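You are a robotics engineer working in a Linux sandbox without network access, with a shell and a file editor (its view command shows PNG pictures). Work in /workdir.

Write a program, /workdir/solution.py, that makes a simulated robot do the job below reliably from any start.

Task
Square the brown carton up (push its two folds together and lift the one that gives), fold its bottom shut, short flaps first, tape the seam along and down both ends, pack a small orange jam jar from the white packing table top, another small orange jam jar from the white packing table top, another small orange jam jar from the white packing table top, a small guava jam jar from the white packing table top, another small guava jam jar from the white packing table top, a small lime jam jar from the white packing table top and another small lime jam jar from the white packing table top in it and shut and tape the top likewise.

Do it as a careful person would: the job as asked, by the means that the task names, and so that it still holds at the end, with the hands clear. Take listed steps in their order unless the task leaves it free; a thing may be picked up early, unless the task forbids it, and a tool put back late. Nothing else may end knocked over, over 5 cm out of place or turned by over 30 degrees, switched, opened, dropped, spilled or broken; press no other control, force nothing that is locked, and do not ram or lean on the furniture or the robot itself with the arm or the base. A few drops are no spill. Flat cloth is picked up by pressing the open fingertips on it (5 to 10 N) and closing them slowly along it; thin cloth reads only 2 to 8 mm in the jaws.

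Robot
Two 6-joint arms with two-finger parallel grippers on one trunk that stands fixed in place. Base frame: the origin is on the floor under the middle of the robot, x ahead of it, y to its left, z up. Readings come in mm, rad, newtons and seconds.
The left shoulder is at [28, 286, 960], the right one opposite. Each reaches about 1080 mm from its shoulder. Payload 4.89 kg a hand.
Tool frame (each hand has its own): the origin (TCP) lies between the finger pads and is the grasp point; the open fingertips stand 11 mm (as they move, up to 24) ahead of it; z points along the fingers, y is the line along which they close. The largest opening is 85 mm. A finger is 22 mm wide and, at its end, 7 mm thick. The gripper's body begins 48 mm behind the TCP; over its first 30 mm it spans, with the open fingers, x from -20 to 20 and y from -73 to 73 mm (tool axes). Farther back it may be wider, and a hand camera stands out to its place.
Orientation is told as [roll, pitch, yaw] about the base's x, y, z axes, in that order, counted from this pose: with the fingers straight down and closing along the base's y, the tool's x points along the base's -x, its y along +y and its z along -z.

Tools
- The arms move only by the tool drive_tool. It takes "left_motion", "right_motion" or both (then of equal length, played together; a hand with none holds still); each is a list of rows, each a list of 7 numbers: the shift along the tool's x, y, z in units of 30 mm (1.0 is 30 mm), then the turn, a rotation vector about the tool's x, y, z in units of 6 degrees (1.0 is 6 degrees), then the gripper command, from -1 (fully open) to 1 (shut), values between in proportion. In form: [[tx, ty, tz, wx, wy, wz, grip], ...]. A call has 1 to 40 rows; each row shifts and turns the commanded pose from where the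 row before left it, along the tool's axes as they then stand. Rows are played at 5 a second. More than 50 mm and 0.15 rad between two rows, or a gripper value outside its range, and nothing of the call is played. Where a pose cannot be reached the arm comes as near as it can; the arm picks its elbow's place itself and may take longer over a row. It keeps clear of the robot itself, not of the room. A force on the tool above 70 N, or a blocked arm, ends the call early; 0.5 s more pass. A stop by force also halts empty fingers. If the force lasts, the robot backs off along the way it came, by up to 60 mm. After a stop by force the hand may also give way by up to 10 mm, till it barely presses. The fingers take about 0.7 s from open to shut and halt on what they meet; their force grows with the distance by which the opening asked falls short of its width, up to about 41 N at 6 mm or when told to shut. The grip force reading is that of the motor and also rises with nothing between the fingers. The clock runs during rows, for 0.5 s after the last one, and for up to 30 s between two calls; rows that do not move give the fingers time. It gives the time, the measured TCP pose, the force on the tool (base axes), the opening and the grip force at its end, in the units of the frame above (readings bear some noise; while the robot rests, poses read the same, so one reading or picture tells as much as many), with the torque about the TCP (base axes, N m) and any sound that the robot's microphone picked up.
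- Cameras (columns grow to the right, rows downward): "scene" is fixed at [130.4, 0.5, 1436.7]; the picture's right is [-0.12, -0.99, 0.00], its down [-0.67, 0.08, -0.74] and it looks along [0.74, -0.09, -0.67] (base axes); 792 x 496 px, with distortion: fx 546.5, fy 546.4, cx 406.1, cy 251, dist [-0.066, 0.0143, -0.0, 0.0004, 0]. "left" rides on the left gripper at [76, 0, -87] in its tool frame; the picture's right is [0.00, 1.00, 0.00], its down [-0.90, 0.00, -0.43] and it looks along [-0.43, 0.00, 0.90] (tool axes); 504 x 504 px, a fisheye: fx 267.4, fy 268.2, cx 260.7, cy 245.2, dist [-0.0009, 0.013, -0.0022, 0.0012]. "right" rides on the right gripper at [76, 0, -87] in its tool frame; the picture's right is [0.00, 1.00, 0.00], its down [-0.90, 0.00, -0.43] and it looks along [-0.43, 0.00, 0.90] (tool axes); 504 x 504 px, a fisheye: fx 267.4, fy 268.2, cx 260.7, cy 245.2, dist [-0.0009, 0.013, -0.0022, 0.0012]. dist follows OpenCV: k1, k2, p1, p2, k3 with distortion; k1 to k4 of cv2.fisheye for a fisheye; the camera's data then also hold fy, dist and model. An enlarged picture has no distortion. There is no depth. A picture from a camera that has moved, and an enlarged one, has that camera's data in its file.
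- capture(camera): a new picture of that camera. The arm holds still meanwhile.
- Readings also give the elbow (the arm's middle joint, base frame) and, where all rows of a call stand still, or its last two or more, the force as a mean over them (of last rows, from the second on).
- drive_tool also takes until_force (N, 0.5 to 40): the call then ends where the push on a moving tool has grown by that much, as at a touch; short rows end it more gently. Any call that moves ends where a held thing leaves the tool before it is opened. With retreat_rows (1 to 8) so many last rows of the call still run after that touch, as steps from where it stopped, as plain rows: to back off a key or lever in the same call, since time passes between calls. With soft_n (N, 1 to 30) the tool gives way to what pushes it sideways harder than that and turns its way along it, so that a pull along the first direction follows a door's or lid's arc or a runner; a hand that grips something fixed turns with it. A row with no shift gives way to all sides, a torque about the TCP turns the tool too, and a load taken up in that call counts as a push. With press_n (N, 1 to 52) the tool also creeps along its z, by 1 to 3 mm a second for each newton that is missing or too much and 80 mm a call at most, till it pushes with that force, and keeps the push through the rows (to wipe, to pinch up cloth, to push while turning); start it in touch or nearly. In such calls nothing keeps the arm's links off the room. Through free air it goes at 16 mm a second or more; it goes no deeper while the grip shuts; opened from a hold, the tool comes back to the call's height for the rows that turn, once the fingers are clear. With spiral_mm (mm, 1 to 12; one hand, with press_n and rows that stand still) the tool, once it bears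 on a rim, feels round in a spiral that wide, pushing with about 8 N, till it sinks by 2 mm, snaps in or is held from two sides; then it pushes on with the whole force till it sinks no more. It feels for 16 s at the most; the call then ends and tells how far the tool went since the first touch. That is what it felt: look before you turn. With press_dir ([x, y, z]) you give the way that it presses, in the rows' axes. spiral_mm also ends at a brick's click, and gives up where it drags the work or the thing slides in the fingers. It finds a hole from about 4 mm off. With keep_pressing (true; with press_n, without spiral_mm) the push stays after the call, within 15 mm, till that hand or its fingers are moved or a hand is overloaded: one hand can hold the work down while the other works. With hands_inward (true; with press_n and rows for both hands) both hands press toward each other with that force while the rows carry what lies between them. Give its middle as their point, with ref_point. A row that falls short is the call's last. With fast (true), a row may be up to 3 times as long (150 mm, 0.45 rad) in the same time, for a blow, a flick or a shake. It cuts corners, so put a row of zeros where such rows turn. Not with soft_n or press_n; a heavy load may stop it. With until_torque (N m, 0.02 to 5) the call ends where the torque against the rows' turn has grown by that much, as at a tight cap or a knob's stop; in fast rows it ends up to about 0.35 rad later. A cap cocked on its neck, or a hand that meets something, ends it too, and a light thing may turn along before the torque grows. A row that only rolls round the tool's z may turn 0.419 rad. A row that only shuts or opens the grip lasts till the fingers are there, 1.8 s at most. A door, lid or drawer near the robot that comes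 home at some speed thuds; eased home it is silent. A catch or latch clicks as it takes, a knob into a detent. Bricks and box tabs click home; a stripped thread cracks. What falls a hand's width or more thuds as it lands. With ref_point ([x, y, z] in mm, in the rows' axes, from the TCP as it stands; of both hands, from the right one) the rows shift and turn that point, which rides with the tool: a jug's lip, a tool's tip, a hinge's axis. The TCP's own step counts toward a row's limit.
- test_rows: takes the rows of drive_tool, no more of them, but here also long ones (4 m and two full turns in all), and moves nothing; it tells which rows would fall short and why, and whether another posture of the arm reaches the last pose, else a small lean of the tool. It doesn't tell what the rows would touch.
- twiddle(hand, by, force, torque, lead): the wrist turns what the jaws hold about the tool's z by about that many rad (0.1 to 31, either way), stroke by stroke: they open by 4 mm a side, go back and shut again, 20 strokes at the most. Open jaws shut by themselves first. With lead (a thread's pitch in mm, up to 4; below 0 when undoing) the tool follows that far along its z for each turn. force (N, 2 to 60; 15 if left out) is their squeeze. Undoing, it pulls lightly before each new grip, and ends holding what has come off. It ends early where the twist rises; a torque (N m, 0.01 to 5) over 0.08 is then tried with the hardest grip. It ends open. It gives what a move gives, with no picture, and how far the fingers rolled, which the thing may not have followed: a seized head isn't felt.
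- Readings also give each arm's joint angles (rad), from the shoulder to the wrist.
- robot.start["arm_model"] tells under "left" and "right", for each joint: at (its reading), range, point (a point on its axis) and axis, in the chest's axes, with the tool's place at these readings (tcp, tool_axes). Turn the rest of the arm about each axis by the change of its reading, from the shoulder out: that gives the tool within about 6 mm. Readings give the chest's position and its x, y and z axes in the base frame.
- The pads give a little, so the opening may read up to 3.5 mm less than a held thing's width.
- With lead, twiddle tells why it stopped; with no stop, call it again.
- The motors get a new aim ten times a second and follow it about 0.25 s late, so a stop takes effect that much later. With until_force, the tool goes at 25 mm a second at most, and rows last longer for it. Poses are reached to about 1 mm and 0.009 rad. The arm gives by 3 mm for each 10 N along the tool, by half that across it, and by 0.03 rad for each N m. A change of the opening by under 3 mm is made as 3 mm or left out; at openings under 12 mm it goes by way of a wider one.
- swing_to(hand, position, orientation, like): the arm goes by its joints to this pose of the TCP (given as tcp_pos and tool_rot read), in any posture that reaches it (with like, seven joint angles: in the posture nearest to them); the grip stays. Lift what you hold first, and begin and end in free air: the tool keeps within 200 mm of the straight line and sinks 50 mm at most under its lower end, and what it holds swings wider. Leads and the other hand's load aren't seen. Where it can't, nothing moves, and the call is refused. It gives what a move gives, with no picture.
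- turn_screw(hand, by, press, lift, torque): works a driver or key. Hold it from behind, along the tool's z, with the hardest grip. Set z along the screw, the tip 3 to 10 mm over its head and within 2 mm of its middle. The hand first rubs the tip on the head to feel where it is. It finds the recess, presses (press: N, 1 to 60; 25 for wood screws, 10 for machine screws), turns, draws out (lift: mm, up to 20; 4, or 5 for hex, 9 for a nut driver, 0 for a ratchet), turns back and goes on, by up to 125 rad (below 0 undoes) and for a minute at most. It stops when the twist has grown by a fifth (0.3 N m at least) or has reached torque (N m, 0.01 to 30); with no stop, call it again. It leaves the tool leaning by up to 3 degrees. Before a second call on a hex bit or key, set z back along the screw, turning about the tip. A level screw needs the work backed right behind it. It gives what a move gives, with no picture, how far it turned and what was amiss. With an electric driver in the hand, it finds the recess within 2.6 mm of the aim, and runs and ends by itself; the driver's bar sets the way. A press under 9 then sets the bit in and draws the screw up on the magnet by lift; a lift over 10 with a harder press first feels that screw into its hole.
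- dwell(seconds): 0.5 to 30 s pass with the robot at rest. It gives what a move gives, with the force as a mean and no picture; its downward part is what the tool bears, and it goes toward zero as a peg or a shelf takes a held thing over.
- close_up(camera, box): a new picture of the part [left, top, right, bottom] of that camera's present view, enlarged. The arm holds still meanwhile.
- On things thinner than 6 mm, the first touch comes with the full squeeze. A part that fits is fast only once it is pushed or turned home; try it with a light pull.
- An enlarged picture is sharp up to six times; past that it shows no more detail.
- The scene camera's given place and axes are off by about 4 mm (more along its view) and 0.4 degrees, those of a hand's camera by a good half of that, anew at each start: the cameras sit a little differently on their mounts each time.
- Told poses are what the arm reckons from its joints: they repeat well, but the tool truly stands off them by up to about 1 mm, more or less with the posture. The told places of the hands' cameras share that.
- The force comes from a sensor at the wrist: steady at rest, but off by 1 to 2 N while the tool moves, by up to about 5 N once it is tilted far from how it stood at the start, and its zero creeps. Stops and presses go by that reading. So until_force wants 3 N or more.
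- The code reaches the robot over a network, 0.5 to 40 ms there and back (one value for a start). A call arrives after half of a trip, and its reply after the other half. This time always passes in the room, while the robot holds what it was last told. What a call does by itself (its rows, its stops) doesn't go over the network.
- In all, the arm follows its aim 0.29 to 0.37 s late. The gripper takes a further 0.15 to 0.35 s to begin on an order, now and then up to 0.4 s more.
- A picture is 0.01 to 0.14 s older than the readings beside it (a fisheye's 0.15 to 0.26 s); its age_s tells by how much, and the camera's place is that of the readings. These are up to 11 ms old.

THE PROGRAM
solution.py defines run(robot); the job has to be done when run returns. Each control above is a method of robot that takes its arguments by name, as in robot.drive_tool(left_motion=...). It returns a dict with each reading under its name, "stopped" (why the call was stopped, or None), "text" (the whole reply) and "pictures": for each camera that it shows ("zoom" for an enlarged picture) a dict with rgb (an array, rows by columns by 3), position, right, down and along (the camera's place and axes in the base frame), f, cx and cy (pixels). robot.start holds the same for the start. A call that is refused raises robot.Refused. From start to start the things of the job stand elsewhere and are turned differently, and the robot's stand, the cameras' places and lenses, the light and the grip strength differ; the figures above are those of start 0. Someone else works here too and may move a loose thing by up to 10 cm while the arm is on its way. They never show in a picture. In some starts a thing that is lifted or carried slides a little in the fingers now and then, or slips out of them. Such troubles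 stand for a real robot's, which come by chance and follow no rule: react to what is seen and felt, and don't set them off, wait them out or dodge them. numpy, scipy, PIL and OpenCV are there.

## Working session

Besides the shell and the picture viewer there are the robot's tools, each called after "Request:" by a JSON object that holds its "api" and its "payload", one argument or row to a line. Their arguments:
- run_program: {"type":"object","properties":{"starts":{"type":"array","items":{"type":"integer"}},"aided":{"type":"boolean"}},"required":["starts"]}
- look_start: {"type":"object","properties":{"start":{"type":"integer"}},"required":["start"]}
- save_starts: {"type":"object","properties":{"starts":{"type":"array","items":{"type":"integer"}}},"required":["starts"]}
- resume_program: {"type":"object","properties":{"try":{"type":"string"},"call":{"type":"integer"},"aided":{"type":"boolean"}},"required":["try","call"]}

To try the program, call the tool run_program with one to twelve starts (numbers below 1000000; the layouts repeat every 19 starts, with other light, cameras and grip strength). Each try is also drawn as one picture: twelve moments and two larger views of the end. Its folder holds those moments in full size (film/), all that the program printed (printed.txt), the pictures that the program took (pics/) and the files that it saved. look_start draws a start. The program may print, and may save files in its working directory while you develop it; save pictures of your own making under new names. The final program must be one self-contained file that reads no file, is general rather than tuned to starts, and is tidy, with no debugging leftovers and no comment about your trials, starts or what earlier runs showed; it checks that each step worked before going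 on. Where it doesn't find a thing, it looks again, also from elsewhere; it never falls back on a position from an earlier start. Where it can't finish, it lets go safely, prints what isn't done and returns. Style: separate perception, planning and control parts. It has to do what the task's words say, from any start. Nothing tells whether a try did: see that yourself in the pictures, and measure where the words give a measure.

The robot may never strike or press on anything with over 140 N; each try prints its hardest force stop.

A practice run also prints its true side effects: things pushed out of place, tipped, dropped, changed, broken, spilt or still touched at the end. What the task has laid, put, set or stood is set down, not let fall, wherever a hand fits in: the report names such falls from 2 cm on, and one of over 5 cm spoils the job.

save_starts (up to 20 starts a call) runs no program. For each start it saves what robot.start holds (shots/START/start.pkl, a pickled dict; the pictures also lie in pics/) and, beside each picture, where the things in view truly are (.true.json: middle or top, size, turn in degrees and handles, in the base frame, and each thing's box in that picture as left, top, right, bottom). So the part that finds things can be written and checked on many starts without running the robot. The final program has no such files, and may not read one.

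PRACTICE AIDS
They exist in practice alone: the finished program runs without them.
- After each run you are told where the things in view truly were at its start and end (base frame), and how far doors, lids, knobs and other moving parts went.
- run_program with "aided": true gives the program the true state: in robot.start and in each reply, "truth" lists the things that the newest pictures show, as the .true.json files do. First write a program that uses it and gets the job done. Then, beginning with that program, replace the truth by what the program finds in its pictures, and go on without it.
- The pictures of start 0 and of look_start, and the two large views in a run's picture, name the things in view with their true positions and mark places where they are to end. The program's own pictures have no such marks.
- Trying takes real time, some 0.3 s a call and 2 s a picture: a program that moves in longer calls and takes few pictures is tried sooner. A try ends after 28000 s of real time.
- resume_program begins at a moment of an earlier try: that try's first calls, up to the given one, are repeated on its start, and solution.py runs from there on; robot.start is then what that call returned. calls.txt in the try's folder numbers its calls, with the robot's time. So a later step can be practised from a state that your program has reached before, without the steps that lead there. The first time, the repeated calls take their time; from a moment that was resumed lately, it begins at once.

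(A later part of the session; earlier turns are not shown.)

```bash
cd /workdir && cat src/p7_job.py
```

```text
# ----------------------------------------------------------------------------
# The job: its steps, each with its check
# ----------------------------------------------------------------------------

class Job:
    TRIES = 4
    FIRM = (1.0, 1, 1, 1, 1)          # how well the corner and the upper flaps are known, in degrees

    def __init__(self, hands):
        self.hands, self.room = hands, Room(hands.chest())
        self.scene, self.mover, self.layout = Scene(hands, self.room), Mover(hands, self.room), Layout(self.room)

    def steps(self):
        return [('find the things', self.survey),
                ('square the carton up', self.square),
                ('stand the carton bottom up', self.stand),
                ('fold the bottom shut', self.fold),
                ('tape the bottom', self.tape),
                ('turn the carton over', self.turn_over),
                ('open the top flaps', self.spread),
                *[(f'pack jar {i + 1} ({kind})', functools.partial(self.pack, kind, slot))
                  for i, (kind, slot) in enumerate(zip(JAR_ORDER, JAR_SLOTS))],
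                ('fold the top shut', self.fold),
                ('tape the top', self.tape)]

    # Looking

    def survey(self):
        """Find the table from high up, then the things on it; its height by touch, and how the cameras sit."""
        scene, hands = self.scene, self.hands
        views = self.find_table()
        scene.survey(views, 20)
        for left, right, roll in (((260, 180), (620, 190), 120), ((150, 200), (500, 200), -240)):
            self.mover.look({'left': vec(*left, 0), 'right': vec(*right, 30)}, roll)
            views += [scene.view(h) for h in HANDS]
            scene.survey(views, 20)
        scene.reframe(shift(z=self.feel_table()), views)
        scene.survey(views, 0.01)
        views = scene.calibrate(views)
        for left, right in (((350, 200), (650, 280)), ((120, 120), (560, 100)), ((200, 300), (450, 300))):
            doubts = scene.survey(views, 0.01)
            if not doubts:
                return
            self.mover.look({'left': vec(*left, 0), 'right': vec(*right, 30)})
            views = views[-2:] + [scene.view(h) for h in HANDS]
        raise Trouble(f'these are not found: {", ".join(doubts)}')

    def find_table(self):
        """Returns the views in which it was found."""
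        scene, hands = self.scene, self.hands
        scene.reframe(shift(z=hands.chest()[2, 3] - 220))
        views = [scene.view(camera, picture) for camera, picture in hands.reply['pictures'].items()]
        hands.move({h: shift(z=max(350 - hands.aim(h)[2, 3], 0)) @ hands.aim(h) for h in HANDS})
        self.room.solids = {'unknown': unknown_solids()}
        for left, right in (((680, 150), (620, -330)), ((550, 400), (700, -100)), ((600, -100), (450, -550))):
            self.mover.look({'left': vec(*left, 0), 'right': vec(*right, 0)}, distance=500)
            views += [scene.view(h) for h in HANDS]
            if scene.find_table(views):
                return views
        raise Trouble('the packing table is not found')

    def feel_table(self):
        """The height of the table's top."""
        plan = self.mover.begin(itertools.chain(*map(feel_plans, HANDS)), 'feel the table')
        if not self.hands.play(plan, 'lower', 'touch'):
            raise Trouble('the table is not felt')
        (hand,) = plan.gaps
        height = self.hands.pose(hand)[2, 3] - tip_length(self.hands.gap(hand))
        self.hands.play(plan, 'leave')
        return height

    def observe(self, expected=None, loose=FIRM, free=HANDS):
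        """Look at the carton with the hands that are free, from elsewhere too if it is not found."""
        expected = expected or self.scene.carton
        self.scene.update(carton=expected)
        views = []
        for off in ((0, 0, 0), (60, 60, 60), (-60, -40, 100)):
            self.mover.look(dict.fromkeys(free, expected.middle[:3, 3] + off))
            views += [self.scene.view(h) for h in free]
            if self.scene.see_carton(views, expected, loose):
                self.scene.see_jars(views)
                return views
        raise Trouble('the carton is not found as it should be')

    def approach(self, plans, what):
        """Bring the hands to the start of a step on the carton; if it has been moved meanwhile, plan anew."""
        doubted = None
        for _ in range(self.TRIES):
            place, plan = self.scene.carton.place, self.mover.begin(plans(self.scene.carton), what)
            if self.scene.carton_stayed([self.scene.view(camera) for camera in (*plan.gaps, 'scene')]):
                return plan
            if doubted is not None and apart(doubted, place) < 6:
                return plan
            doubted = place
            self.observe()
        raise Trouble('the carton does not stay in its place')

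    # Squaring and standing the carton

    def square(self):
        for _ in range(self.TRIES):
            self.slide_clear()
            plan = self.approach(lambda carton: square_plans(carton.place), 'square the carton')
            flat, hands = self.scene.carton, self.hands
            if hands.play(plan, 'lower', 'beside', 'touch'):
                slack = (inv(flat.place) @ (fold_tips(flat.place, 2, 0, 0, (0, 0))['right'] - hands.aim('right')))[0, 3]
                hands.play(square_plan(flat.place, plan.notes['spins'], slack), 'push', 'lift', 'open', 'bend', 'back', 'leave')
                self.observe(flat.but(place=flat.place @ shift(SQUARE_SHIFT), corner=84), (8, 2, 2, 2, 2))
                if self.scene.carton.corner > 70:
                    return
            else:
                hands.move(plan.start)
                self.observe()
        raise Trouble('the carton does not stay open')

    def slide_clear(self):
        """Slide the flat carton to where the hands have room at both its folds."""
        goal, margin = self.layout.squaring_place(self.scene.carton.place)
        if goal is None:
            raise Trouble('there is no room to square the carton')
        for _ in range(self.TRIES):
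            if self.room.best(square_plans(self.scene.carton.place))[1] > margin - 4:
                return
            self.hands.play(self.approach(lambda carton: slide_plans(carton.place, goal), 'slide the carton'))
            self.observe(self.scene.carton.but(place=goal))

    def stand(self):
        hands, lying = self.hands, self.scene.carton
        place, _ = self.layout.bottom_place(lying.place, lying.corner)
        if place is None:
            raise Trouble('there is no room to fold the bottom')
        plan = self.approach(lambda c: self.layout.standing(lying_middle(c.place, c.corner), place, c.corner)[:1], 'stand the carton')
        hands.play(plan, 'reach')
        hands.grip({'left': 0}, 2)
        hands.play(plan, 'turn', 'set')
        hands.grip({'left': 40}, 2)
        hands.play(plan, 'leave')
        self.observe(Carton(place, 0, lying.corner), (5, 3, 3, 3, 3))

    # Folding and taping

    def fold(self):
        """Fold the upper flaps, the short ones first; the right hand then stays on the long ones."""
        hands, mover, scene = self.hands, self.mover, self.scene
        opened = max(0.0, -min(scene.carton.upper)) if scene.carton.lower == SHUT else 0.0
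        short = self.approach(lambda carton: short_flap_plans(carton.top, opened), 'fold the short flaps')
        hands.play(short, 'lower', 'fold', 'bridge', 'leave')
        self.observe(scene.carton.but(upper=(97, 97, *scene.carton.upper[2:])), (3, 1, 1, 4, 4), ['left'])
        left = mover.begin(left_flap_plans(scene.carton.top, opened), 'fold the left flap', True)
        hands.play(left, 'lower', 'fold', 'press')
        hands.play(short, 'release')
        scene.update(carton=scene.carton.but(upper=(90, 90, scene.carton.upper[2], 90)))
        self.holder = mover.begin(right_flap_plans(scene.carton.top, opened), 'fold the right flap', True)
        hands.play(self.holder, 'lower', 'fold', 'hold')
        hands.play(left, 'leave')
        self.observe(scene.carton.but(upper=SHUT, corner=89), (2, 1, 1, 1, 1), ['left'])

    def take_gun(self, grip):
        """Returns where the gun lay."""
        hands, mover, scene = self.hands, self.mover, self.scene
        for _ in range(self.TRIES):
            expected = scene.gun
            mover.begin([gun_plan(expected, grip)], 'take the gun', True)
            if not scene.see_gun([scene.view('left')]):
                mover.look({'left': expected[:3, 3]})
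                scene.see_gun([scene.view('left')])
            elif apart(scene.gun, expected) < 15:
                home, plan = scene.gun, gun_plan(scene.gun, grip)
                hands.move(plan.start)
                hands.play(plan, 'reach')
                hands.grip({'left': 0}, 2)
                if 19 < hands.gap('left') < 26:
                    hands.play(plan, 'lift')
                    scene.update(gun=None)
                    mover.held['left'] = carried(grip, GUN_PARTS)
                    return home
                hands.grip({'left': 55})
                hands.move(plan.start)
        raise Trouble('the gun is not in the hand')

    def gun_grip(self, grip):
        """How the gun sits in the hand now."""
        grip, sure = find_gun_in_hand(self.scene.view('left'), self.hands.pose('left'), grip)
        if sure < self.scene.SURE or self.hands.gap('left') < 15:
            raise Trouble('the gun is no longer in the hand')
        self.mover.held['left'] = carried(grip, GUN_PARTS)
        return grip

    def return_gun(self, home, grip):
        hands = self.hands
        self.mover.travel({'left': shift(z=60) @ home @ grip})
        grip = self.gun_grip(grip)
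        hands.move({'left': [shift(z=60) @ home @ grip, shift(z=14) @ home @ grip]}, speed=80)
        hands.move({'left': shift(z=-8) @ home @ grip}, speed=15, until_force=3)
        hands.grip({'left': 55}, 2)
        del self.mover.held['left']
        hands.move({'left': hands.aim('left') @ shift(z=-90)})
        self.scene.update(gun=home)

    def tape(self):
        hands, top = self.hands, self.scene.carton.top
        room = self.room.without('gun')
        grip = max(GUN_GRIPS, key=lambda g: min(room.best([tape_plan(top, drooped(g, a))])[1] for a in (0, 7)))
        home = self.take_gun(grip)
        grip = self.lay_tape(top, grip)
        hands.play(self.holder, 'leave')
        self.return_gun(home, grip)
        self.observe()

    def lay_tape(self, top, grip):
        """One strip from the near wall to the far one; the roller's push is set right by feel on each face."""
        hands = self.hands
        hands.play(self.mover.begin([tape_plan(top, drooped(grip, 3))], 'tape', True), 'near')
        grip = self.gun_grip(grip)
        hands.play(tape_plan(top, grip), 'near')
        free = hands.force('left')
        for before, stroke in (((), 'on'), (('up',), 'top'), (('join', 'aside', 'along', 'over'), 'round')):
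            for name in before:
                hands.play(self.holder if name == 'aside' else tape_plan(top, grip), name)
            tilt, normal, wanted = ROLLER_PUSHES[stroke]
            outward = top[:3, :3] @ (normal[0], 0, normal[1])
            for _ in range(self.TRIES):
                hands.play(tape_plan(top, grip), stroke)
                excess = (hands.force('left') - free) @ outward - wanted
                if abs(excess) < 1.3:
                    break
                top = pose(outward * np.clip(excess * (roller_give(tilt, normal) @ normal), -4, 4)) @ top
        plan = tape_plan(top, grip)
        hands.play(plan, 'down')
        hands.heard = ''
        for tilt in CUT_TILTS:
            if 'snap' not in hands.heard:
                hands.play(plan, f'cut {tilt}')
        hands.play(plan, 'leave')
        return grip

    # Turning the carton over and opening its top

    def turn_over(self):
        goal, _ = self.layout.top_place()
        if goal is None:
            raise Trouble('there is no room to pack the carton')
        pitch = 0
        for _ in range(2 * self.TRIES):
            carry = self.layout.turning(self.scene.carton.place, pitch, goal)
            if carry is None:
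                break
            plan = self.approach(lambda c: self.layout.carrying(Carry(c.place, carry.goal, carry.pitches))[:1], 'carry the carton')
            self.hands.play(plan)
            pitch = carry.pitches[1]
            self.observe(Carton(carry.goal, lower=SHUT) if abs(pitch) == 180 else Carton(carry.goal, pitch, upper=SHUT))
            if abs(pitch) == 180 and apart(self.scene.carton.place, goal) < 15:
                return
        raise Trouble('there is no room to turn the carton over')

    def spread(self):
        for pair in SPREAD_PAIRS:
            self.hands.play(self.approach(lambda carton: spread_plans(carton.top, pair), 'open the top flaps'))
            upper = [-SPREAD_REST if flap in pair else angle for flap, angle in zip(FLAPS, self.scene.carton.upper)]
            self.observe(self.scene.carton.but(upper=tuple(upper)), (1, 8, 8, 8, 8))

    # Packing

    def take_jar(self, kind, near=None):
        """Take a jar of this kind, the one at near if that is given; returns the grip on it."""
        hands, mover, scene = self.hands, self.mover, self.scene
        for attempt in range(2 * self.TRIES):
            places = sorted((p for k, p in scene.jars if k == kind), key=lambda p: np.linalg.norm(p - self.room.arms['right'].place))
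            if near is not None:
                places = sorted(places, key=lambda p: np.linalg.norm(p - near))[:1]
            if not places:
                mover.look({'right': vec(*((620, 190), (450, 280), (680, 330))[attempt % 3], 30)})
                scene.see_jars([scene.view('right')])
                continue
            place, plan = self.easiest_pick(places)
            mover.begin([plan], 'take a jar')
            seen = [p for k, p in scene.see_jars([scene.view('right')]) if k == kind and np.linalg.norm(p - place) < 12]
            if not seen:
                continue
            grip = plan.notes['grip']
            plan = pick_plan('right', seen[0], grip)
            hands.move(plan.start)
            if not hands.play(plan, 'reach'):
                hands.grip({'right': 0}, 2)
                if 36 < hands.gap('right') < 45:
                    hands.play(plan, 'lift')
                    scene.update(jars=[jar for jar in scene.jars if jar[1] is not seen[0]])
                    mover.held['right'] = jar_parts(grip)
                    return grip
                hands.grip({'right': 64})
            hands.move(plan.start)
        raise Trouble(f'no {kind} jar could be taken')

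    def easiest_pick(self, places):
        """Of the jars at these places, the one that the hand takes with the least lean, and its plan."""
        best, first = (None, None, -np.inf), heading(self.hands.aim('right') @ turn(DOWN))
        for lean, place in itertools.product((0, 15, 30, 45), places):
            room = self.room.without('jars')
            room.solids['jars'] = jar_solids([p for _, p in self.scene.jars if p is not place])
            plan, margin = room.best(pick_plans('right', place, {lean, -lean}, first))
            if margin > best[2] + 1:
                best = place, plan, margin
            if best[2] > 3:
                break
        if best[2] < self.mover.LEAST:
            raise Trouble('there is no room to take a jar')
        if self.room.margin(best[1], others=self.mover.others()) < self.room.margin(best[1]) - 1:
            self.mover.make_way('left', best[1])
        return best[:2]

    def set_down(self, plan):
        """Lower the held jar and let go of it, unless it meets something on the way; tells whether it stands."""
        hands = self.hands
        hands.play(plan, 'lower', 'set')
        if hands.pose('right')[2, 3] > plan.notes['at'][2, 3] + 9:
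            hands.move(plan.start)
            return False
        hands.grip({'right': 49}, 2)
        del self.mover.held['right']
        hands.play(plan, 'leave')
        return True

    def set_aside(self, kind, grip):
        """Stand the held jar on a free spot where the hand can take it from straight above; returns the spot."""
        def putting(spot):
            return put_plans('right', shift(*spot), grip, range(0, 360, 30), 75, ('table',))

        now = self.hands.aim('right')[:3, 3]
        spots = sorted(grid(range(420, 721, 30), range(50, 291, 30), 0), key=lambda p: np.linalg.norm(p - now))
        spot, _ = roomiest(spots, [lambda p: min(s.distance(p + 26 * UP) for s in self.obstacles()) - 55,
                                   lambda p: self.room.best(pick_plans('right', p, (0,)))[1],
                                   lambda p: self.room.best(putting(p))[1]])
        if spot is None or not self.set_down(self.mover.begin(putting(spot), 'set a jar aside')):
            raise Trouble('a jar could not be set aside')
        self.scene.update(jars=self.scene.jars + [(kind, spot)])
        return spot

    def obstacles(self):
        return itertools.chain(*self.room.without('table').solids.values())

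    def pack(self, kind, slot):
        grip = self.take_jar(kind)
        if grip[2, 2] > -0.99:
            grip = self.take_jar(kind, self.set_aside(kind, grip))
        for _ in range(self.TRIES):
            self.mover.begin(pack_plans('right', self.scene.carton.top, slot), 'pack a jar')
            self.observe(loose=(1, 4, 4, 4, 4), free=['left'])
            if self.set_down(self.mover.begin(pack_plans('right', self.scene.carton.top, slot), 'pack a jar')):
                return
        raise Trouble('a jar does not go into its place')
```

```bash
cd /workdir && cat src/p0_geometry.py src/p1_model.py src/p2_room.py src/p3_things.py
```

```text
import contextlib
import copy
import dataclasses
import functools
import itertools

import cv2
import numpy as np
from scipy.optimize import least_squares
from scipy.spatial.transform import Rotation

HANDS = ('left', 'right')
OTHER = {'left': 'right', 'right': 'left'}
DOWN = np.diag([-1.0, 1.0, -1.0])
UP = np.array([0.0, 0.0, 1.0])


class Trouble(Exception):
    """A step could not be done, or did not hold up to its check."""


# ----------------------------------------------------------------------------
# Geometry: poses are 4 x 4 matrices, lengths in mm, angles in degrees
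# ----------------------------------------------------------------------------

def vec(*v):
    return np.array(v, float)


def unit(v):
    v = np.asarray(v, float)
    return v / np.linalg.norm(v, axis=-1, keepdims=True)


def sin(a):
    return np.sin(np.radians(a))


def cos(a):
    return np.cos(np.radians(a))


def rx(a):
    return np.array([[1, 0, 0], [0, cos(a), -sin(a)], [0, sin(a), cos(a)]])


def ry(a):
    return np.array([[cos(a), 0, sin(a)], [0, 1, 0], [-sin(a), 0, cos(a)]])


def rz(a):
    return np.array([[cos(a), -sin(a), 0], [sin(a), cos(a), 0], [0, 0, 1]])


def pose(p=(0, 0, 0), R=None):
    M = np.eye(4)
    M[:3, 3] = p
    if R is not None:
        M[:3, :3] = R
    return M


def shift(x=0.0, y=0.0, z=0.0):
    return pose((x, y, z))


def turn(R):
    return pose(R=R)


def inv(M):
    return pose(-M[:3, :3].T @ M[:3, 3], M[:3, :3].T)


def apply(M, points):
    return np.asarray(points, float) @ M[:3, :3].T + M[:3, 3]


def heading(M):
    return np.degrees(np.arctan2(M[1, 0], M[0, 0]))


def wrap(a, period=360.0):
    return (a + period / 2) % period - period / 2


def rotvec(R):
    return Rotation.from_matrix(R).as_rotvec()


def blend(a, b, s):
    step = Rotation.from_rotvec(s * rotvec(a[:3, :3].T @ b[:3, :3])).as_matrix()
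    return pose(a[:3, 3] * (1 - s) + b[:3, 3] * s, a[:3, :3] @ step)


def aim_tool(p, z, x):
    """Tool pose at p with its fingers along z and its camera side toward x."""
    z = unit(z)
    x = unit(np.asarray(x, float) - z * (z @ x))
    return pose(p, np.c_[x, np.cross(z, x), z])


def segment_gap(a, b, c, d):
    """Distance between the segments a-b and c-d, over any leading axes."""
    u, v, w = b - a, d - c, a - c
    uu, uv, vv = (u * u).sum(-1) + 1e-9, (u * v).sum(-1), (v * v).sum(-1) + 1e-9
    uw, vw = (u * w).sum(-1), (v * w).sum(-1)
    s = np.clip((uv * vw - vv * uw) / (uu * vv - uv * uv + 1e-9), 0, 1)
    t = np.clip((uv * s + vw) / vv, 0, 1)
    s = np.clip((uv * t - uw) / uu, 0, 1)
    return np.linalg.norm(w + s[..., None] * u - t[..., None] * v, axis=-1)


# ----------------------------------------------------------------------------
# The robot's own shape and joints
# ----------------------------------------------------------------------------

FINGER = 11.0
CAMERA_AT = vec(76, 0, -87)
CAMERA_AXES = np.c_[[0, 1, 0], [-0.9035, 0, -0.4286], [-0.4286, 0, 0.9035]]


def tip_length(gap):
    """How far the fingertips stand ahead of the grasp point at this opening."""
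    return float(np.interp(gap, [0, 30, 45, 60, 85], [24, 23.7, 22.3, 19, 11]))


class Solid:
    """A convex obstacle, bounded by planes."""

    def __init__(self, frame, low, high, cuts=()):
        planes = [(-np.eye(3)[i], -low[i]) for i in range(3)] + [(np.eye(3)[i], high[i]) for i in range(3)]
        planes += [(unit(n), unit(n) @ p) for n, p in cuts]
        self.normals = np.array([frame[:3, :3] @ n for n, _ in planes])
        self.offsets = np.array([d for _, d in planes]) + self.normals @ frame[:3, 3]

    def distance(self, points):
        d = points @ self.normals.T - self.offsets
        return np.maximum(d.max(-1), np.linalg.norm(np.maximum(d[..., :6], 0), axis=-1))


class Arm:
    """Joints and bounding capsules of one arm; poses are given in the work frame."""

    UPPER, FORE, SIDE, DROP, TOOL = 425.0, 392.0, 134.0, 100.0, 242.0
    LIMITS = np.array([[-2.967, 2.967], [-1.658, 1.954], [0.035, 2.862], [-1.152, 4.764], [0.0, 2.967],
                       [-3.054, 3.054]])
    LINK_RADII = [62, 60, 52, 58, 42, 41, 41, 40]
    HAND = [((0, -48, -62), (0, 48, -62), 23), ((40, 0, -110), (83, 0, -96), 19), ((-38, 0, -88), (-38, 0, -105), 19)]
    FIRST_MOVING = 4
    SELF_PAIRS = np.array([(a, b) for a in range(5, 13) for b in range(3)] + [(a, 4) for a in range(8, 13)] + [(4, 0)])

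    def __init__(self, hand, chest):
        self.sign = 1.0 if hand == 'left' else -1.0
        self.chest = chest
        self.root = vec(60, 420 * self.sign, 0)
        self.beam = Solid(chest, (-120, -555, -260), (160, 555, -162))
        self.mast = Solid(chest, (-120, -20, -162), (-80, 20, 560))

    @property
    def place(self):
        return apply(self.chest, self.root)

    def joints(self, poses):
        """Joint angles for tool poses, and by how many mm each pose lies out of reach."""
        M, s = inv(self.chest) @ np.asarray(poses), self.sign
        t = M[:, :3, 2]
        W = M[:, :3, 3] - self.TOOL * t - self.root
        r = np.hypot(W[:, 0], W[:, 1])
        az = np.arctan2(W[:, 1], W[:, 0]) + s * np.arcsin(np.minimum(1, self.SIDE / r))
        d, a = np.c_[np.cos(az), np.sin(az), 0 * az], np.c_[-np.sin(az), np.cos(az), 0 * az]
        q5 = np.arccos(np.clip(-s * (t * a).sum(1), -1, 1))
        ps = np.arctan2((t * d).sum(1), t[:, 2]) - np.pi / 2
        e = np.sin(ps)[:, None] * d + np.cos(ps)[:, None] * UP
        P = W - self.DROP * e
        x, z = (P * d).sum(1), P[:, 2]
        q3 = np.arccos(np.clip((x * x + z * z - self.UPPER ** 2 - self.FORE ** 2) / (2 * self.UPPER * self.FORE), -1, 1))
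        q2 = np.arctan2(x, z) - np.arctan2(self.FORE * np.sin(q3), self.UPPER + self.FORE * np.cos(q3))
        q4 = (q2 + q3 + np.pi / 2 - ps + 1.3) % (2 * np.pi) - 1.3
        q6 = np.arctan2(-s * (t * np.cross(-e, M[:, :3, 0])).sum(1), -(e * M[:, :3, 0]).sum(1))
        beyond = np.maximum(np.hypot(x, z) - self.UPPER - self.FORE, self.SIDE + 40 - r)
        return np.c_[-s * az, q2, q3, q4, q5, q6], beyond

    def chain(self, q):
        """Tool poses and the links' end points for rows of joint angles."""
        s, az = self.sign, -self.sign * q[:, 0]
        d, inward = np.c_[np.cos(az), np.sin(az), 0 * az], -s * np.c_[-np.sin(az), np.cos(az), 0 * az]

        def ray(angle):
            return np.sin(angle)[:, None] * d + np.cos(angle)[:, None] * UP

        B = self.root + 0 * d
        E = B + self.UPPER * ray(q[:, 1])
        W1 = E + self.FORE * ray(q[:, 1] + q[:, 2])
        ps = q[:, 1] + q[:, 2] - q[:, 3] + np.pi / 2
        e = ray(ps)
        t = np.sin(q[:, 4:5]) * ray(ps + np.pi / 2) + np.cos(q[:, 4:5]) * inward
        W2 = W1 + self.SIDE * inward
        W = W2 + self.DROP * e
        x = -e * np.cos(q[:, 5:6]) + s * np.cross(t, e) * np.sin(q[:, 5:6])
        M = np.tile(np.eye(4), (len(q), 1, 1))
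        M[:, :3] = np.stack([x, np.cross(t, x), t, W + self.TOOL * t], -1)
        links = np.array([(B - 130 * UP, B), (B, B + 150 * inward), (B + 138 * inward, E + 138 * inward),
                          (E + 150 * inward, E), (E + 7 * inward, W1 + 7 * inward), (W1 - 10 * inward, W2),
                          (W2 - 20 * e, W), (W - 20 * t, W + 122 * t)])
        return self.chest @ M, apply(self.chest, links.transpose(2, 0, 1, 3))

    def capsules(self, q, gap, held=()):
        """End points and radii: eight links, three parts of the hand, two fingers, then what is held."""
        M, links = self.chain(q)
        fingers = [((0, k * (gap / 2 + 4), tip_length(gap) - 9), (0, k * (gap / 4 + 26), -40), 9) for k in (1, -1)]
        parts = self.HAND + fingers + list(held)
        ends = np.array([p[:2] for p in parts], float)
        hand = np.einsum('nij,ckj->ncki', M[:, :3, :3], ends) + M[:, None, None, :3, 3]
        return np.concatenate([links, hand], 1), np.array(self.LINK_RADII + [p[2] for p in parts], float)

    def own_margin(self, q, ends, radii):
        """Room in mm before the arm meets itself, its stand, a joint's end or a stretched wrist."""
        a, b = self.SELF_PAIRS.T
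        body = segment_gap(ends[:, a, 0], ends[:, a, 1], ends[:, b, 0], ends[:, b, 1]) - radii[a] - radii[b]
        beam = self.beam.distance(ends[:, 5:]).min(-1) - radii[5:]
        mast = self.mast.distance(ends[:, 2:]).min(-1) - radii[2:]
        limit = np.minimum(q - self.LIMITS[:, 0], self.LIMITS[:, 1] - q).min(1)
        return np.min([body.min(1) - 33, beam.min(1) - 22, mast.min(1) - 35, 250 * (limit - 0.04), 250 * (q[:, 4] - 0.25)], 0)


# ----------------------------------------------------------------------------
# Planning: the room that a motion has, and routes through free air
# ----------------------------------------------------------------------------

class Plan:
    """Named strokes of one hand or both; its first stroke is a start in free air."""

    def __init__(self, gaps, touch=(), held=None, **notes):
        self.gaps, self.touch, self.held, self.notes, self.strokes = gaps, touch, held or {}, notes, []

    def add(self, name, paths, **pace):
        self.strokes.append((name, {h: np.reshape(p, (-1, 4, 4)) for h, p in paths.items()}, pace))
        return self

    @property
    def start(self):
        return {h: p[0] for h, p in self.strokes[0][1].items()}

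    def beside(self, other):
        """This plan played together with a plan of the same strokes for the other hand."""
        plan = Plan({**self.gaps, **other.gaps}, self.touch, **self.notes)
        plan.strokes = [(name, {**a, **b}, pace) for (name, a, pace), (_, b, _) in zip(self.strokes, other.strokes)]
        return plan

    def frames(self):
        """The poses of the hands at every waypoint."""
        rows = {h: [p] for h, p in self.start.items()}
        for _, paths, _ in self.strokes[1:]:
            for i in range(max(map(len, paths.values()))):
                for h, row in rows.items():
                    row.append(paths[h][min(i, len(paths[h]) - 1)] if h in paths else row[-1])
        return {h: np.array(row) for h, row in rows.items()}


class Room:
    """What the arms have to keep clear of; margins are mm beyond the least clearance."""

    AMPLE = 15.0
    ALONG = np.linspace(0, 1, 7)[:, None]
    FIRST_HAND, FIRST_FINGER = 7, 11

    def __init__(self, chest):
        self.solids = {}
        self.place_robot(chest)

    def place_robot(self, chest):
        self.chest, self.arms = chest, {h: Arm(h, chest) for h in HANDS}

    def margins(self, joints, gaps, held, touch=(), others=None):
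        """Margin at every row of joint angles; hands and what they hold may meet the solids in touch.

        others gives the joint angles and opening of a hand that stands still."""
        found, shapes = [], []
        for h, q in joints.items():
            arm = self.arms[h]
            ends, radii = arm.capsules(q, gaps[h], held.get(h, ()))
            found.append(arm.own_margin(q, ends, radii))
            radii = self.padded(radii)
            shapes.append((ends, radii))
            points = ends[:, :, :1] + self.ALONG * (ends[:, :, 1:] - ends[:, :, :1])
            for name, solids in self.solids.items():
                last = None if name not in touch else self.FIRST_FINGER if name == 'table' else self.FIRST_HAND
                parts = slice(arm.FIRST_MOVING, last)
                found += [(solid.distance(points[:, parts]).min(-1) - radii[parts]).min(-1) for solid in solids]
        for h, (q, gap) in (others or {}).items():
            if h not in joints:
                ends, radii = self.arms[h].capsules(q[None], gap, held.get(h, ()))
                shapes.append((ends, self.padded(radii)))
        if len(shapes) == 2:
            (a, ra), (b, rb) = shapes
            apart = segment_gap(a[:, :, None, 0], a[:, :, None, 1], b[:, None, :, 0], b[:, None, :, 1]) - ra[:, None] - rb
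            apart[:, self.FIRST_HAND:, self.FIRST_HAND:] += self.AMPLE
            found.append(apart.min((1, 2)))
        return np.min(found, 0)

    def padded(self, radii):
        return radii + np.where(np.arange(len(radii)) < self.FIRST_HAND, 12.0, 2.0)

    def without(self, *names):
        room = copy.copy(self)
        room.solids = {name: solids for name, solids in self.solids.items() if name not in names}
        return room

    def clearance(self, points):
        """The margin of points of the carton from the other things on and round the table."""
        solids = itertools.chain(*self.without('table', 'carton').solids.values())
        return min(solid.distance(points).min() for solid in solids) - 5

    def margin(self, plan, place=None, others=None):
        """The least margin of a plan, moved to place if that is given."""
        joints, least = {}, np.inf
        for h, poses in plan.frames.items():
            joints[h], beyond = self.arms[h].joints(poses if place is None else place @ poses)
            least = min(least, -beyond.max() - 5)
            if np.abs(np.diff(joints[h], axis=0)).max(initial=0) > 2.0:
                return -500.0
        return least if least < -20 else min(least, self.margins(joints, plan.gaps, plan.held, plan.touch, others).min())

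    def best(self, plans, place=None, others=None):
        """The first plan with ample margin, else the one with the most; and that margin."""
        choice, most = None, -np.inf
        for plan in plans:
            margin = self.margin(plan, place, others)
            if margin > most:
                choice, most = plan, margin
            if most >= self.AMPLE:
                break
        return choice, min(most, self.AMPLE)

    def route(self, start, goal, gaps, held, others, seed=0):
        """Joint paths through free air from start to goal, or None; with a seed, not the straight way."""
        ends = self.margins({h: np.array([start[h], goal[h]]) for h in goal}, gaps, held, (), others)
        chance = np.random.default_rng(seed)
        for attempt in range(20 * seed, 400):
            spread = min(30.0 + 3 * attempt, 260.0) if attempt else 0.0
            knots = {h: self.detour(h, start[h], goal[h], spread, chance) for h in goal}
            steps = np.max([np.abs(np.diff(k, axis=0)) @ (30, 30, 20, 12, 10, 4) for k in knots.values()], 0)
            at = np.r_[0, np.cumsum(steps + 0.1)]
            samples = np.linspace(0, at[-1], int(at[-1]) + 2)
            path = {h: np.array([np.interp(samples, at, k[:, j]) for j in range(6)]).T for h, k in knots.items()}
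            wanted = np.min([ends[0] - 3 + 3 * samples, ends[1] - 3 + 3 * samples[::-1], 0 * samples + 10], 0)
            if (self.margins(path, gaps, held, (), others) >= wanted).all():
                return path
        return None

    def detour(self, hand, start, goal, spread, chance):
        """Four knots from start to goal; the inner two lie off the straight way by about spread, mostly higher."""
        if not spread:
            return np.linspace(start, goal, 4)
        arm = self.arms[hand]
        inner = start + np.sort(np.clip(chance.uniform(-0.4, 1.4, 2), 0, 1))[:, None] * (goal - start)
        poses = arm.chain(inner)[0]
        poses[:, :3, 3] += spread * (chance.normal(size=(2, 3)) * (0.4, 0.4, 0.3) + (0, 0, 0.7))
        inner[:, :5] = arm.joints(poses)[0][:, :5]
        return np.vstack([start, inner, goal])


# ----------------------------------------------------------------------------
# The shapes of the things
# ----------------------------------------------------------------------------

LONG, WIDE, CARD = 210.0, 140.0, 3.5
FLAP_END = 114.0                      # from the middle of the walls to the edge of a straight flap
HINGE = 39.0                          # from the middle of the walls to a short flap's hinge
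LID = HINGE + 5.75                    # from the middle of the walls to the outside of the shut long flaps
FLAPS = {'near': (0, 106.75, 0, 72.0), 'far': (180, 106.75, 0, 72.0),       # heading, distance, height, length
         'right': (90, 71.75, 4, 71.0), 'left': (-90, 71.75, 4, 71.0)}
JAR_RADIUS, JAR_HEIGHT = 21.5, 52.0
JAR_ORDER = ['orange'] * 3 + ['guava'] * 2 + ['lime'] * 2
JAR_SLOTS = [(76, 0, 90), (-76, 0, 90), (44, 40, 0), (-44, 40, 0), (0, 0, 0),     # x, y, the jaws' closing line
             (44, -40, 0), (-44, -40, 0)]
TABLE_SIZE, TABLE_BOARD = (760.0, 600.0), 22.0
LEAFLET_SLOPE = unit((0, 136, 264))

GUN_GRIPS = [pose((-45, -17.8, 33), ry(-tilt) @ DOWN @ rz(180)) for tilt in (20, 35)]
GUN_ROLLER, ROLLER_RADIUS = vec(141.5, -50.4, 29), 12.0
GUN_PARTS = [((-140, -18, 29), (-30, -18, 29), 18), ((36, 11, 29), (36, 11, 29), 55), ((90, -30, 29), (135, -45, 29), 26)]


def hinge(top, flap):
    """A flap's hinge frame (x inward, z up); top lies between the upper short hinges, x along the seam."""
    angle, distance, height, _ = FLAPS[flap]
    return top @ pose((0, 0, height), rz(angle)) @ shift(-distance)


def outline(low, high):
    """Points along the twelve edges of a box."""
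    grid = np.array(list(itertools.product(*[np.linspace(a, b, int((b - a) / 22) + 2) for a, b in zip(low, high)])))
    return grid[(np.isclose(grid, low) | np.isclose(grid, high)).sum(1) >= 2]


OUTSIDE = vec(LONG / 2 + CARD, WIDE / 2 + CARD)
FLAT_OUTLINE = outline((-LONG / 2, -FLAP_END, 0), (LONG / 2 + WIDE, FLAP_END, 12))
TUBE_OUTLINE = outline((-OUTSIDE[0] - 6, -FLAP_END, -OUTSIDE[1]), (OUTSIDE[0] + 6, FLAP_END, OUTSIDE[1]))
BOX_OUTLINE = outline((*-OUTSIDE, -FLAP_END), (*OUTSIDE, LID))
BOTTOM_UP, UPRIGHT = shift(z=FLAP_END + HINGE), shift(z=LID + HINGE)     # from the table to the upper short hinges


def unknown_solids():
    """All that may stand on or beside a table, before anything has been found."""
    return [Solid(np.eye(4), (200, -2000, -700), (2000, 2000, 275))]


def table_solids():
    return [Solid(np.eye(4), (-20, -10, -80), (TABLE_SIZE[0] + 20, TABLE_SIZE[1], 0))]


def surroundings():
    """Space past the table's back and its far corner, where furniture may stand."""
    return [Solid(np.eye(4), (TABLE_SIZE[0] + 15, 110, -700), (2000, 2000, 170)),
            Solid(np.eye(4), (TABLE_SIZE[0] + 55, 150, -700), (2000, 2000, 255)),
            Solid(np.eye(4), (-1000, TABLE_SIZE[1] - 20, -700), (2000, 2000, 275))]


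def leaflet_solids(foot):
    """The standing leaflet; foot lies in the middle of its front edge."""
    return [Solid(foot, (-216, -5, 0), (216, 200, 268), [(np.cross((1, 0, 0), LEAFLET_SLOPE), vec(0, -5, 0))])]


def gun_solids(gun):
    return [Solid(gun, (-155, -30, 0), (-15, -5, 48)), Solid(gun, (-16, -42, 0), (90, 64, 58)),
            Solid(gun, (90, -64, 0), (155, -10, 58))]


def jar_solids(places):
    return [Solid(shift(*p[:2]), (-20, -20, 0), (20, 20, JAR_HEIGHT)) for p in places]


def carried(frame, parts):
    """Capsules given in a thing's frame, as seen from the tool that holds it at frame."""
    return [(apply(inv(frame), a), apply(inv(frame), b), r) for a, b, r in parts]


SHUT, STRAIGHT = (90.0,) * 4, (0.0,) * 4


@dataclasses.dataclass(frozen=True, eq=False)
class Carton:
    """The carton as it is on the table.

    It lies on a long wall, with place under that wall, while pitch is None; else place lies under its middle and
    it is tipped by pitch. The angles of the flaps at its two ends are in the order of FLAPS."""

    place: np.ndarray
    pitch: float = 0.0
    corner: float = 90.0
    upper: tuple = STRAIGHT
    lower: tuple = STRAIGHT

    def but(self, **changes):
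        return dataclasses.replace(self, **changes)

    @property
    def middle(self):
        """The frame of its middle: x along the long walls, z toward the upper end."""
        if self.pitch is None:
            return self.place @ pose((WIDE / 2 * cos(self.corner), 0, CARD + WIDE / 2 * sin(self.corner)), rx(90))
        height = OUTSIDE[0] if self.pitch else LID if self.lower == SHUT else FLAP_END
        return self.place @ pose((0, 0, height), ry(self.pitch))

    @property
    def top(self):
        return self.middle @ shift(z=HINGE)

    def panels(self):
        """The four walls and eight flaps, as frames and half sizes."""
        across, middle = WIDE / 2 * vec(cos(self.corner), sin(self.corner), 0), self.middle
        sides = [((-LONG / 2, 0, 0), self.corner - 90), ((LONG / 2, 0, 0), self.corner + 90), (-across, 90), (across, -90)]
        boxes = []
        for (at, angle), width, (_, _, height, length), upper, lower in zip(
                sides, (WIDE, WIDE, LONG, LONG), FLAPS.values(), self.upper, self.lower):
            wall = middle @ pose(at, rz(angle)) @ shift(-CARD / 2)
            boxes.append((wall, (CARD / 2, width / 2, HINGE + height)))
            for end, fold in ((1, upper), (-1, lower)):
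                flap = wall @ pose((0, 0, end * (HINGE + height)), ry(end * fold)) @ shift(z=end * length / 2)
                boxes.append((flap, (CARD / 2, width / 2 - CARD * (width == WIDE), length / 2)))
        return boxes

    def solids(self):
        """Obstacles for the arms: the walls as one block, and each flap."""
        panels = self.panels()
        low, high = ((-LONG / 2, -FLAP_END, 0), (LONG / 2 + WIDE, FLAP_END, 14))
        if self.corner < 10:
            return [Solid(self.place, low, high)]
        slant = WIDE / 2 * abs(cos(self.corner))
        half = vec(OUTSIDE[0] + slant, WIDE / 2 * sin(self.corner) + CARD, LID) + 2
        return [Solid(self.middle, -half, half)] + [Solid(frame, -vec(*size) - 4, vec(*size) + 4)
                                                    for i, (frame, size) in enumerate(panels) if i % 3]
```

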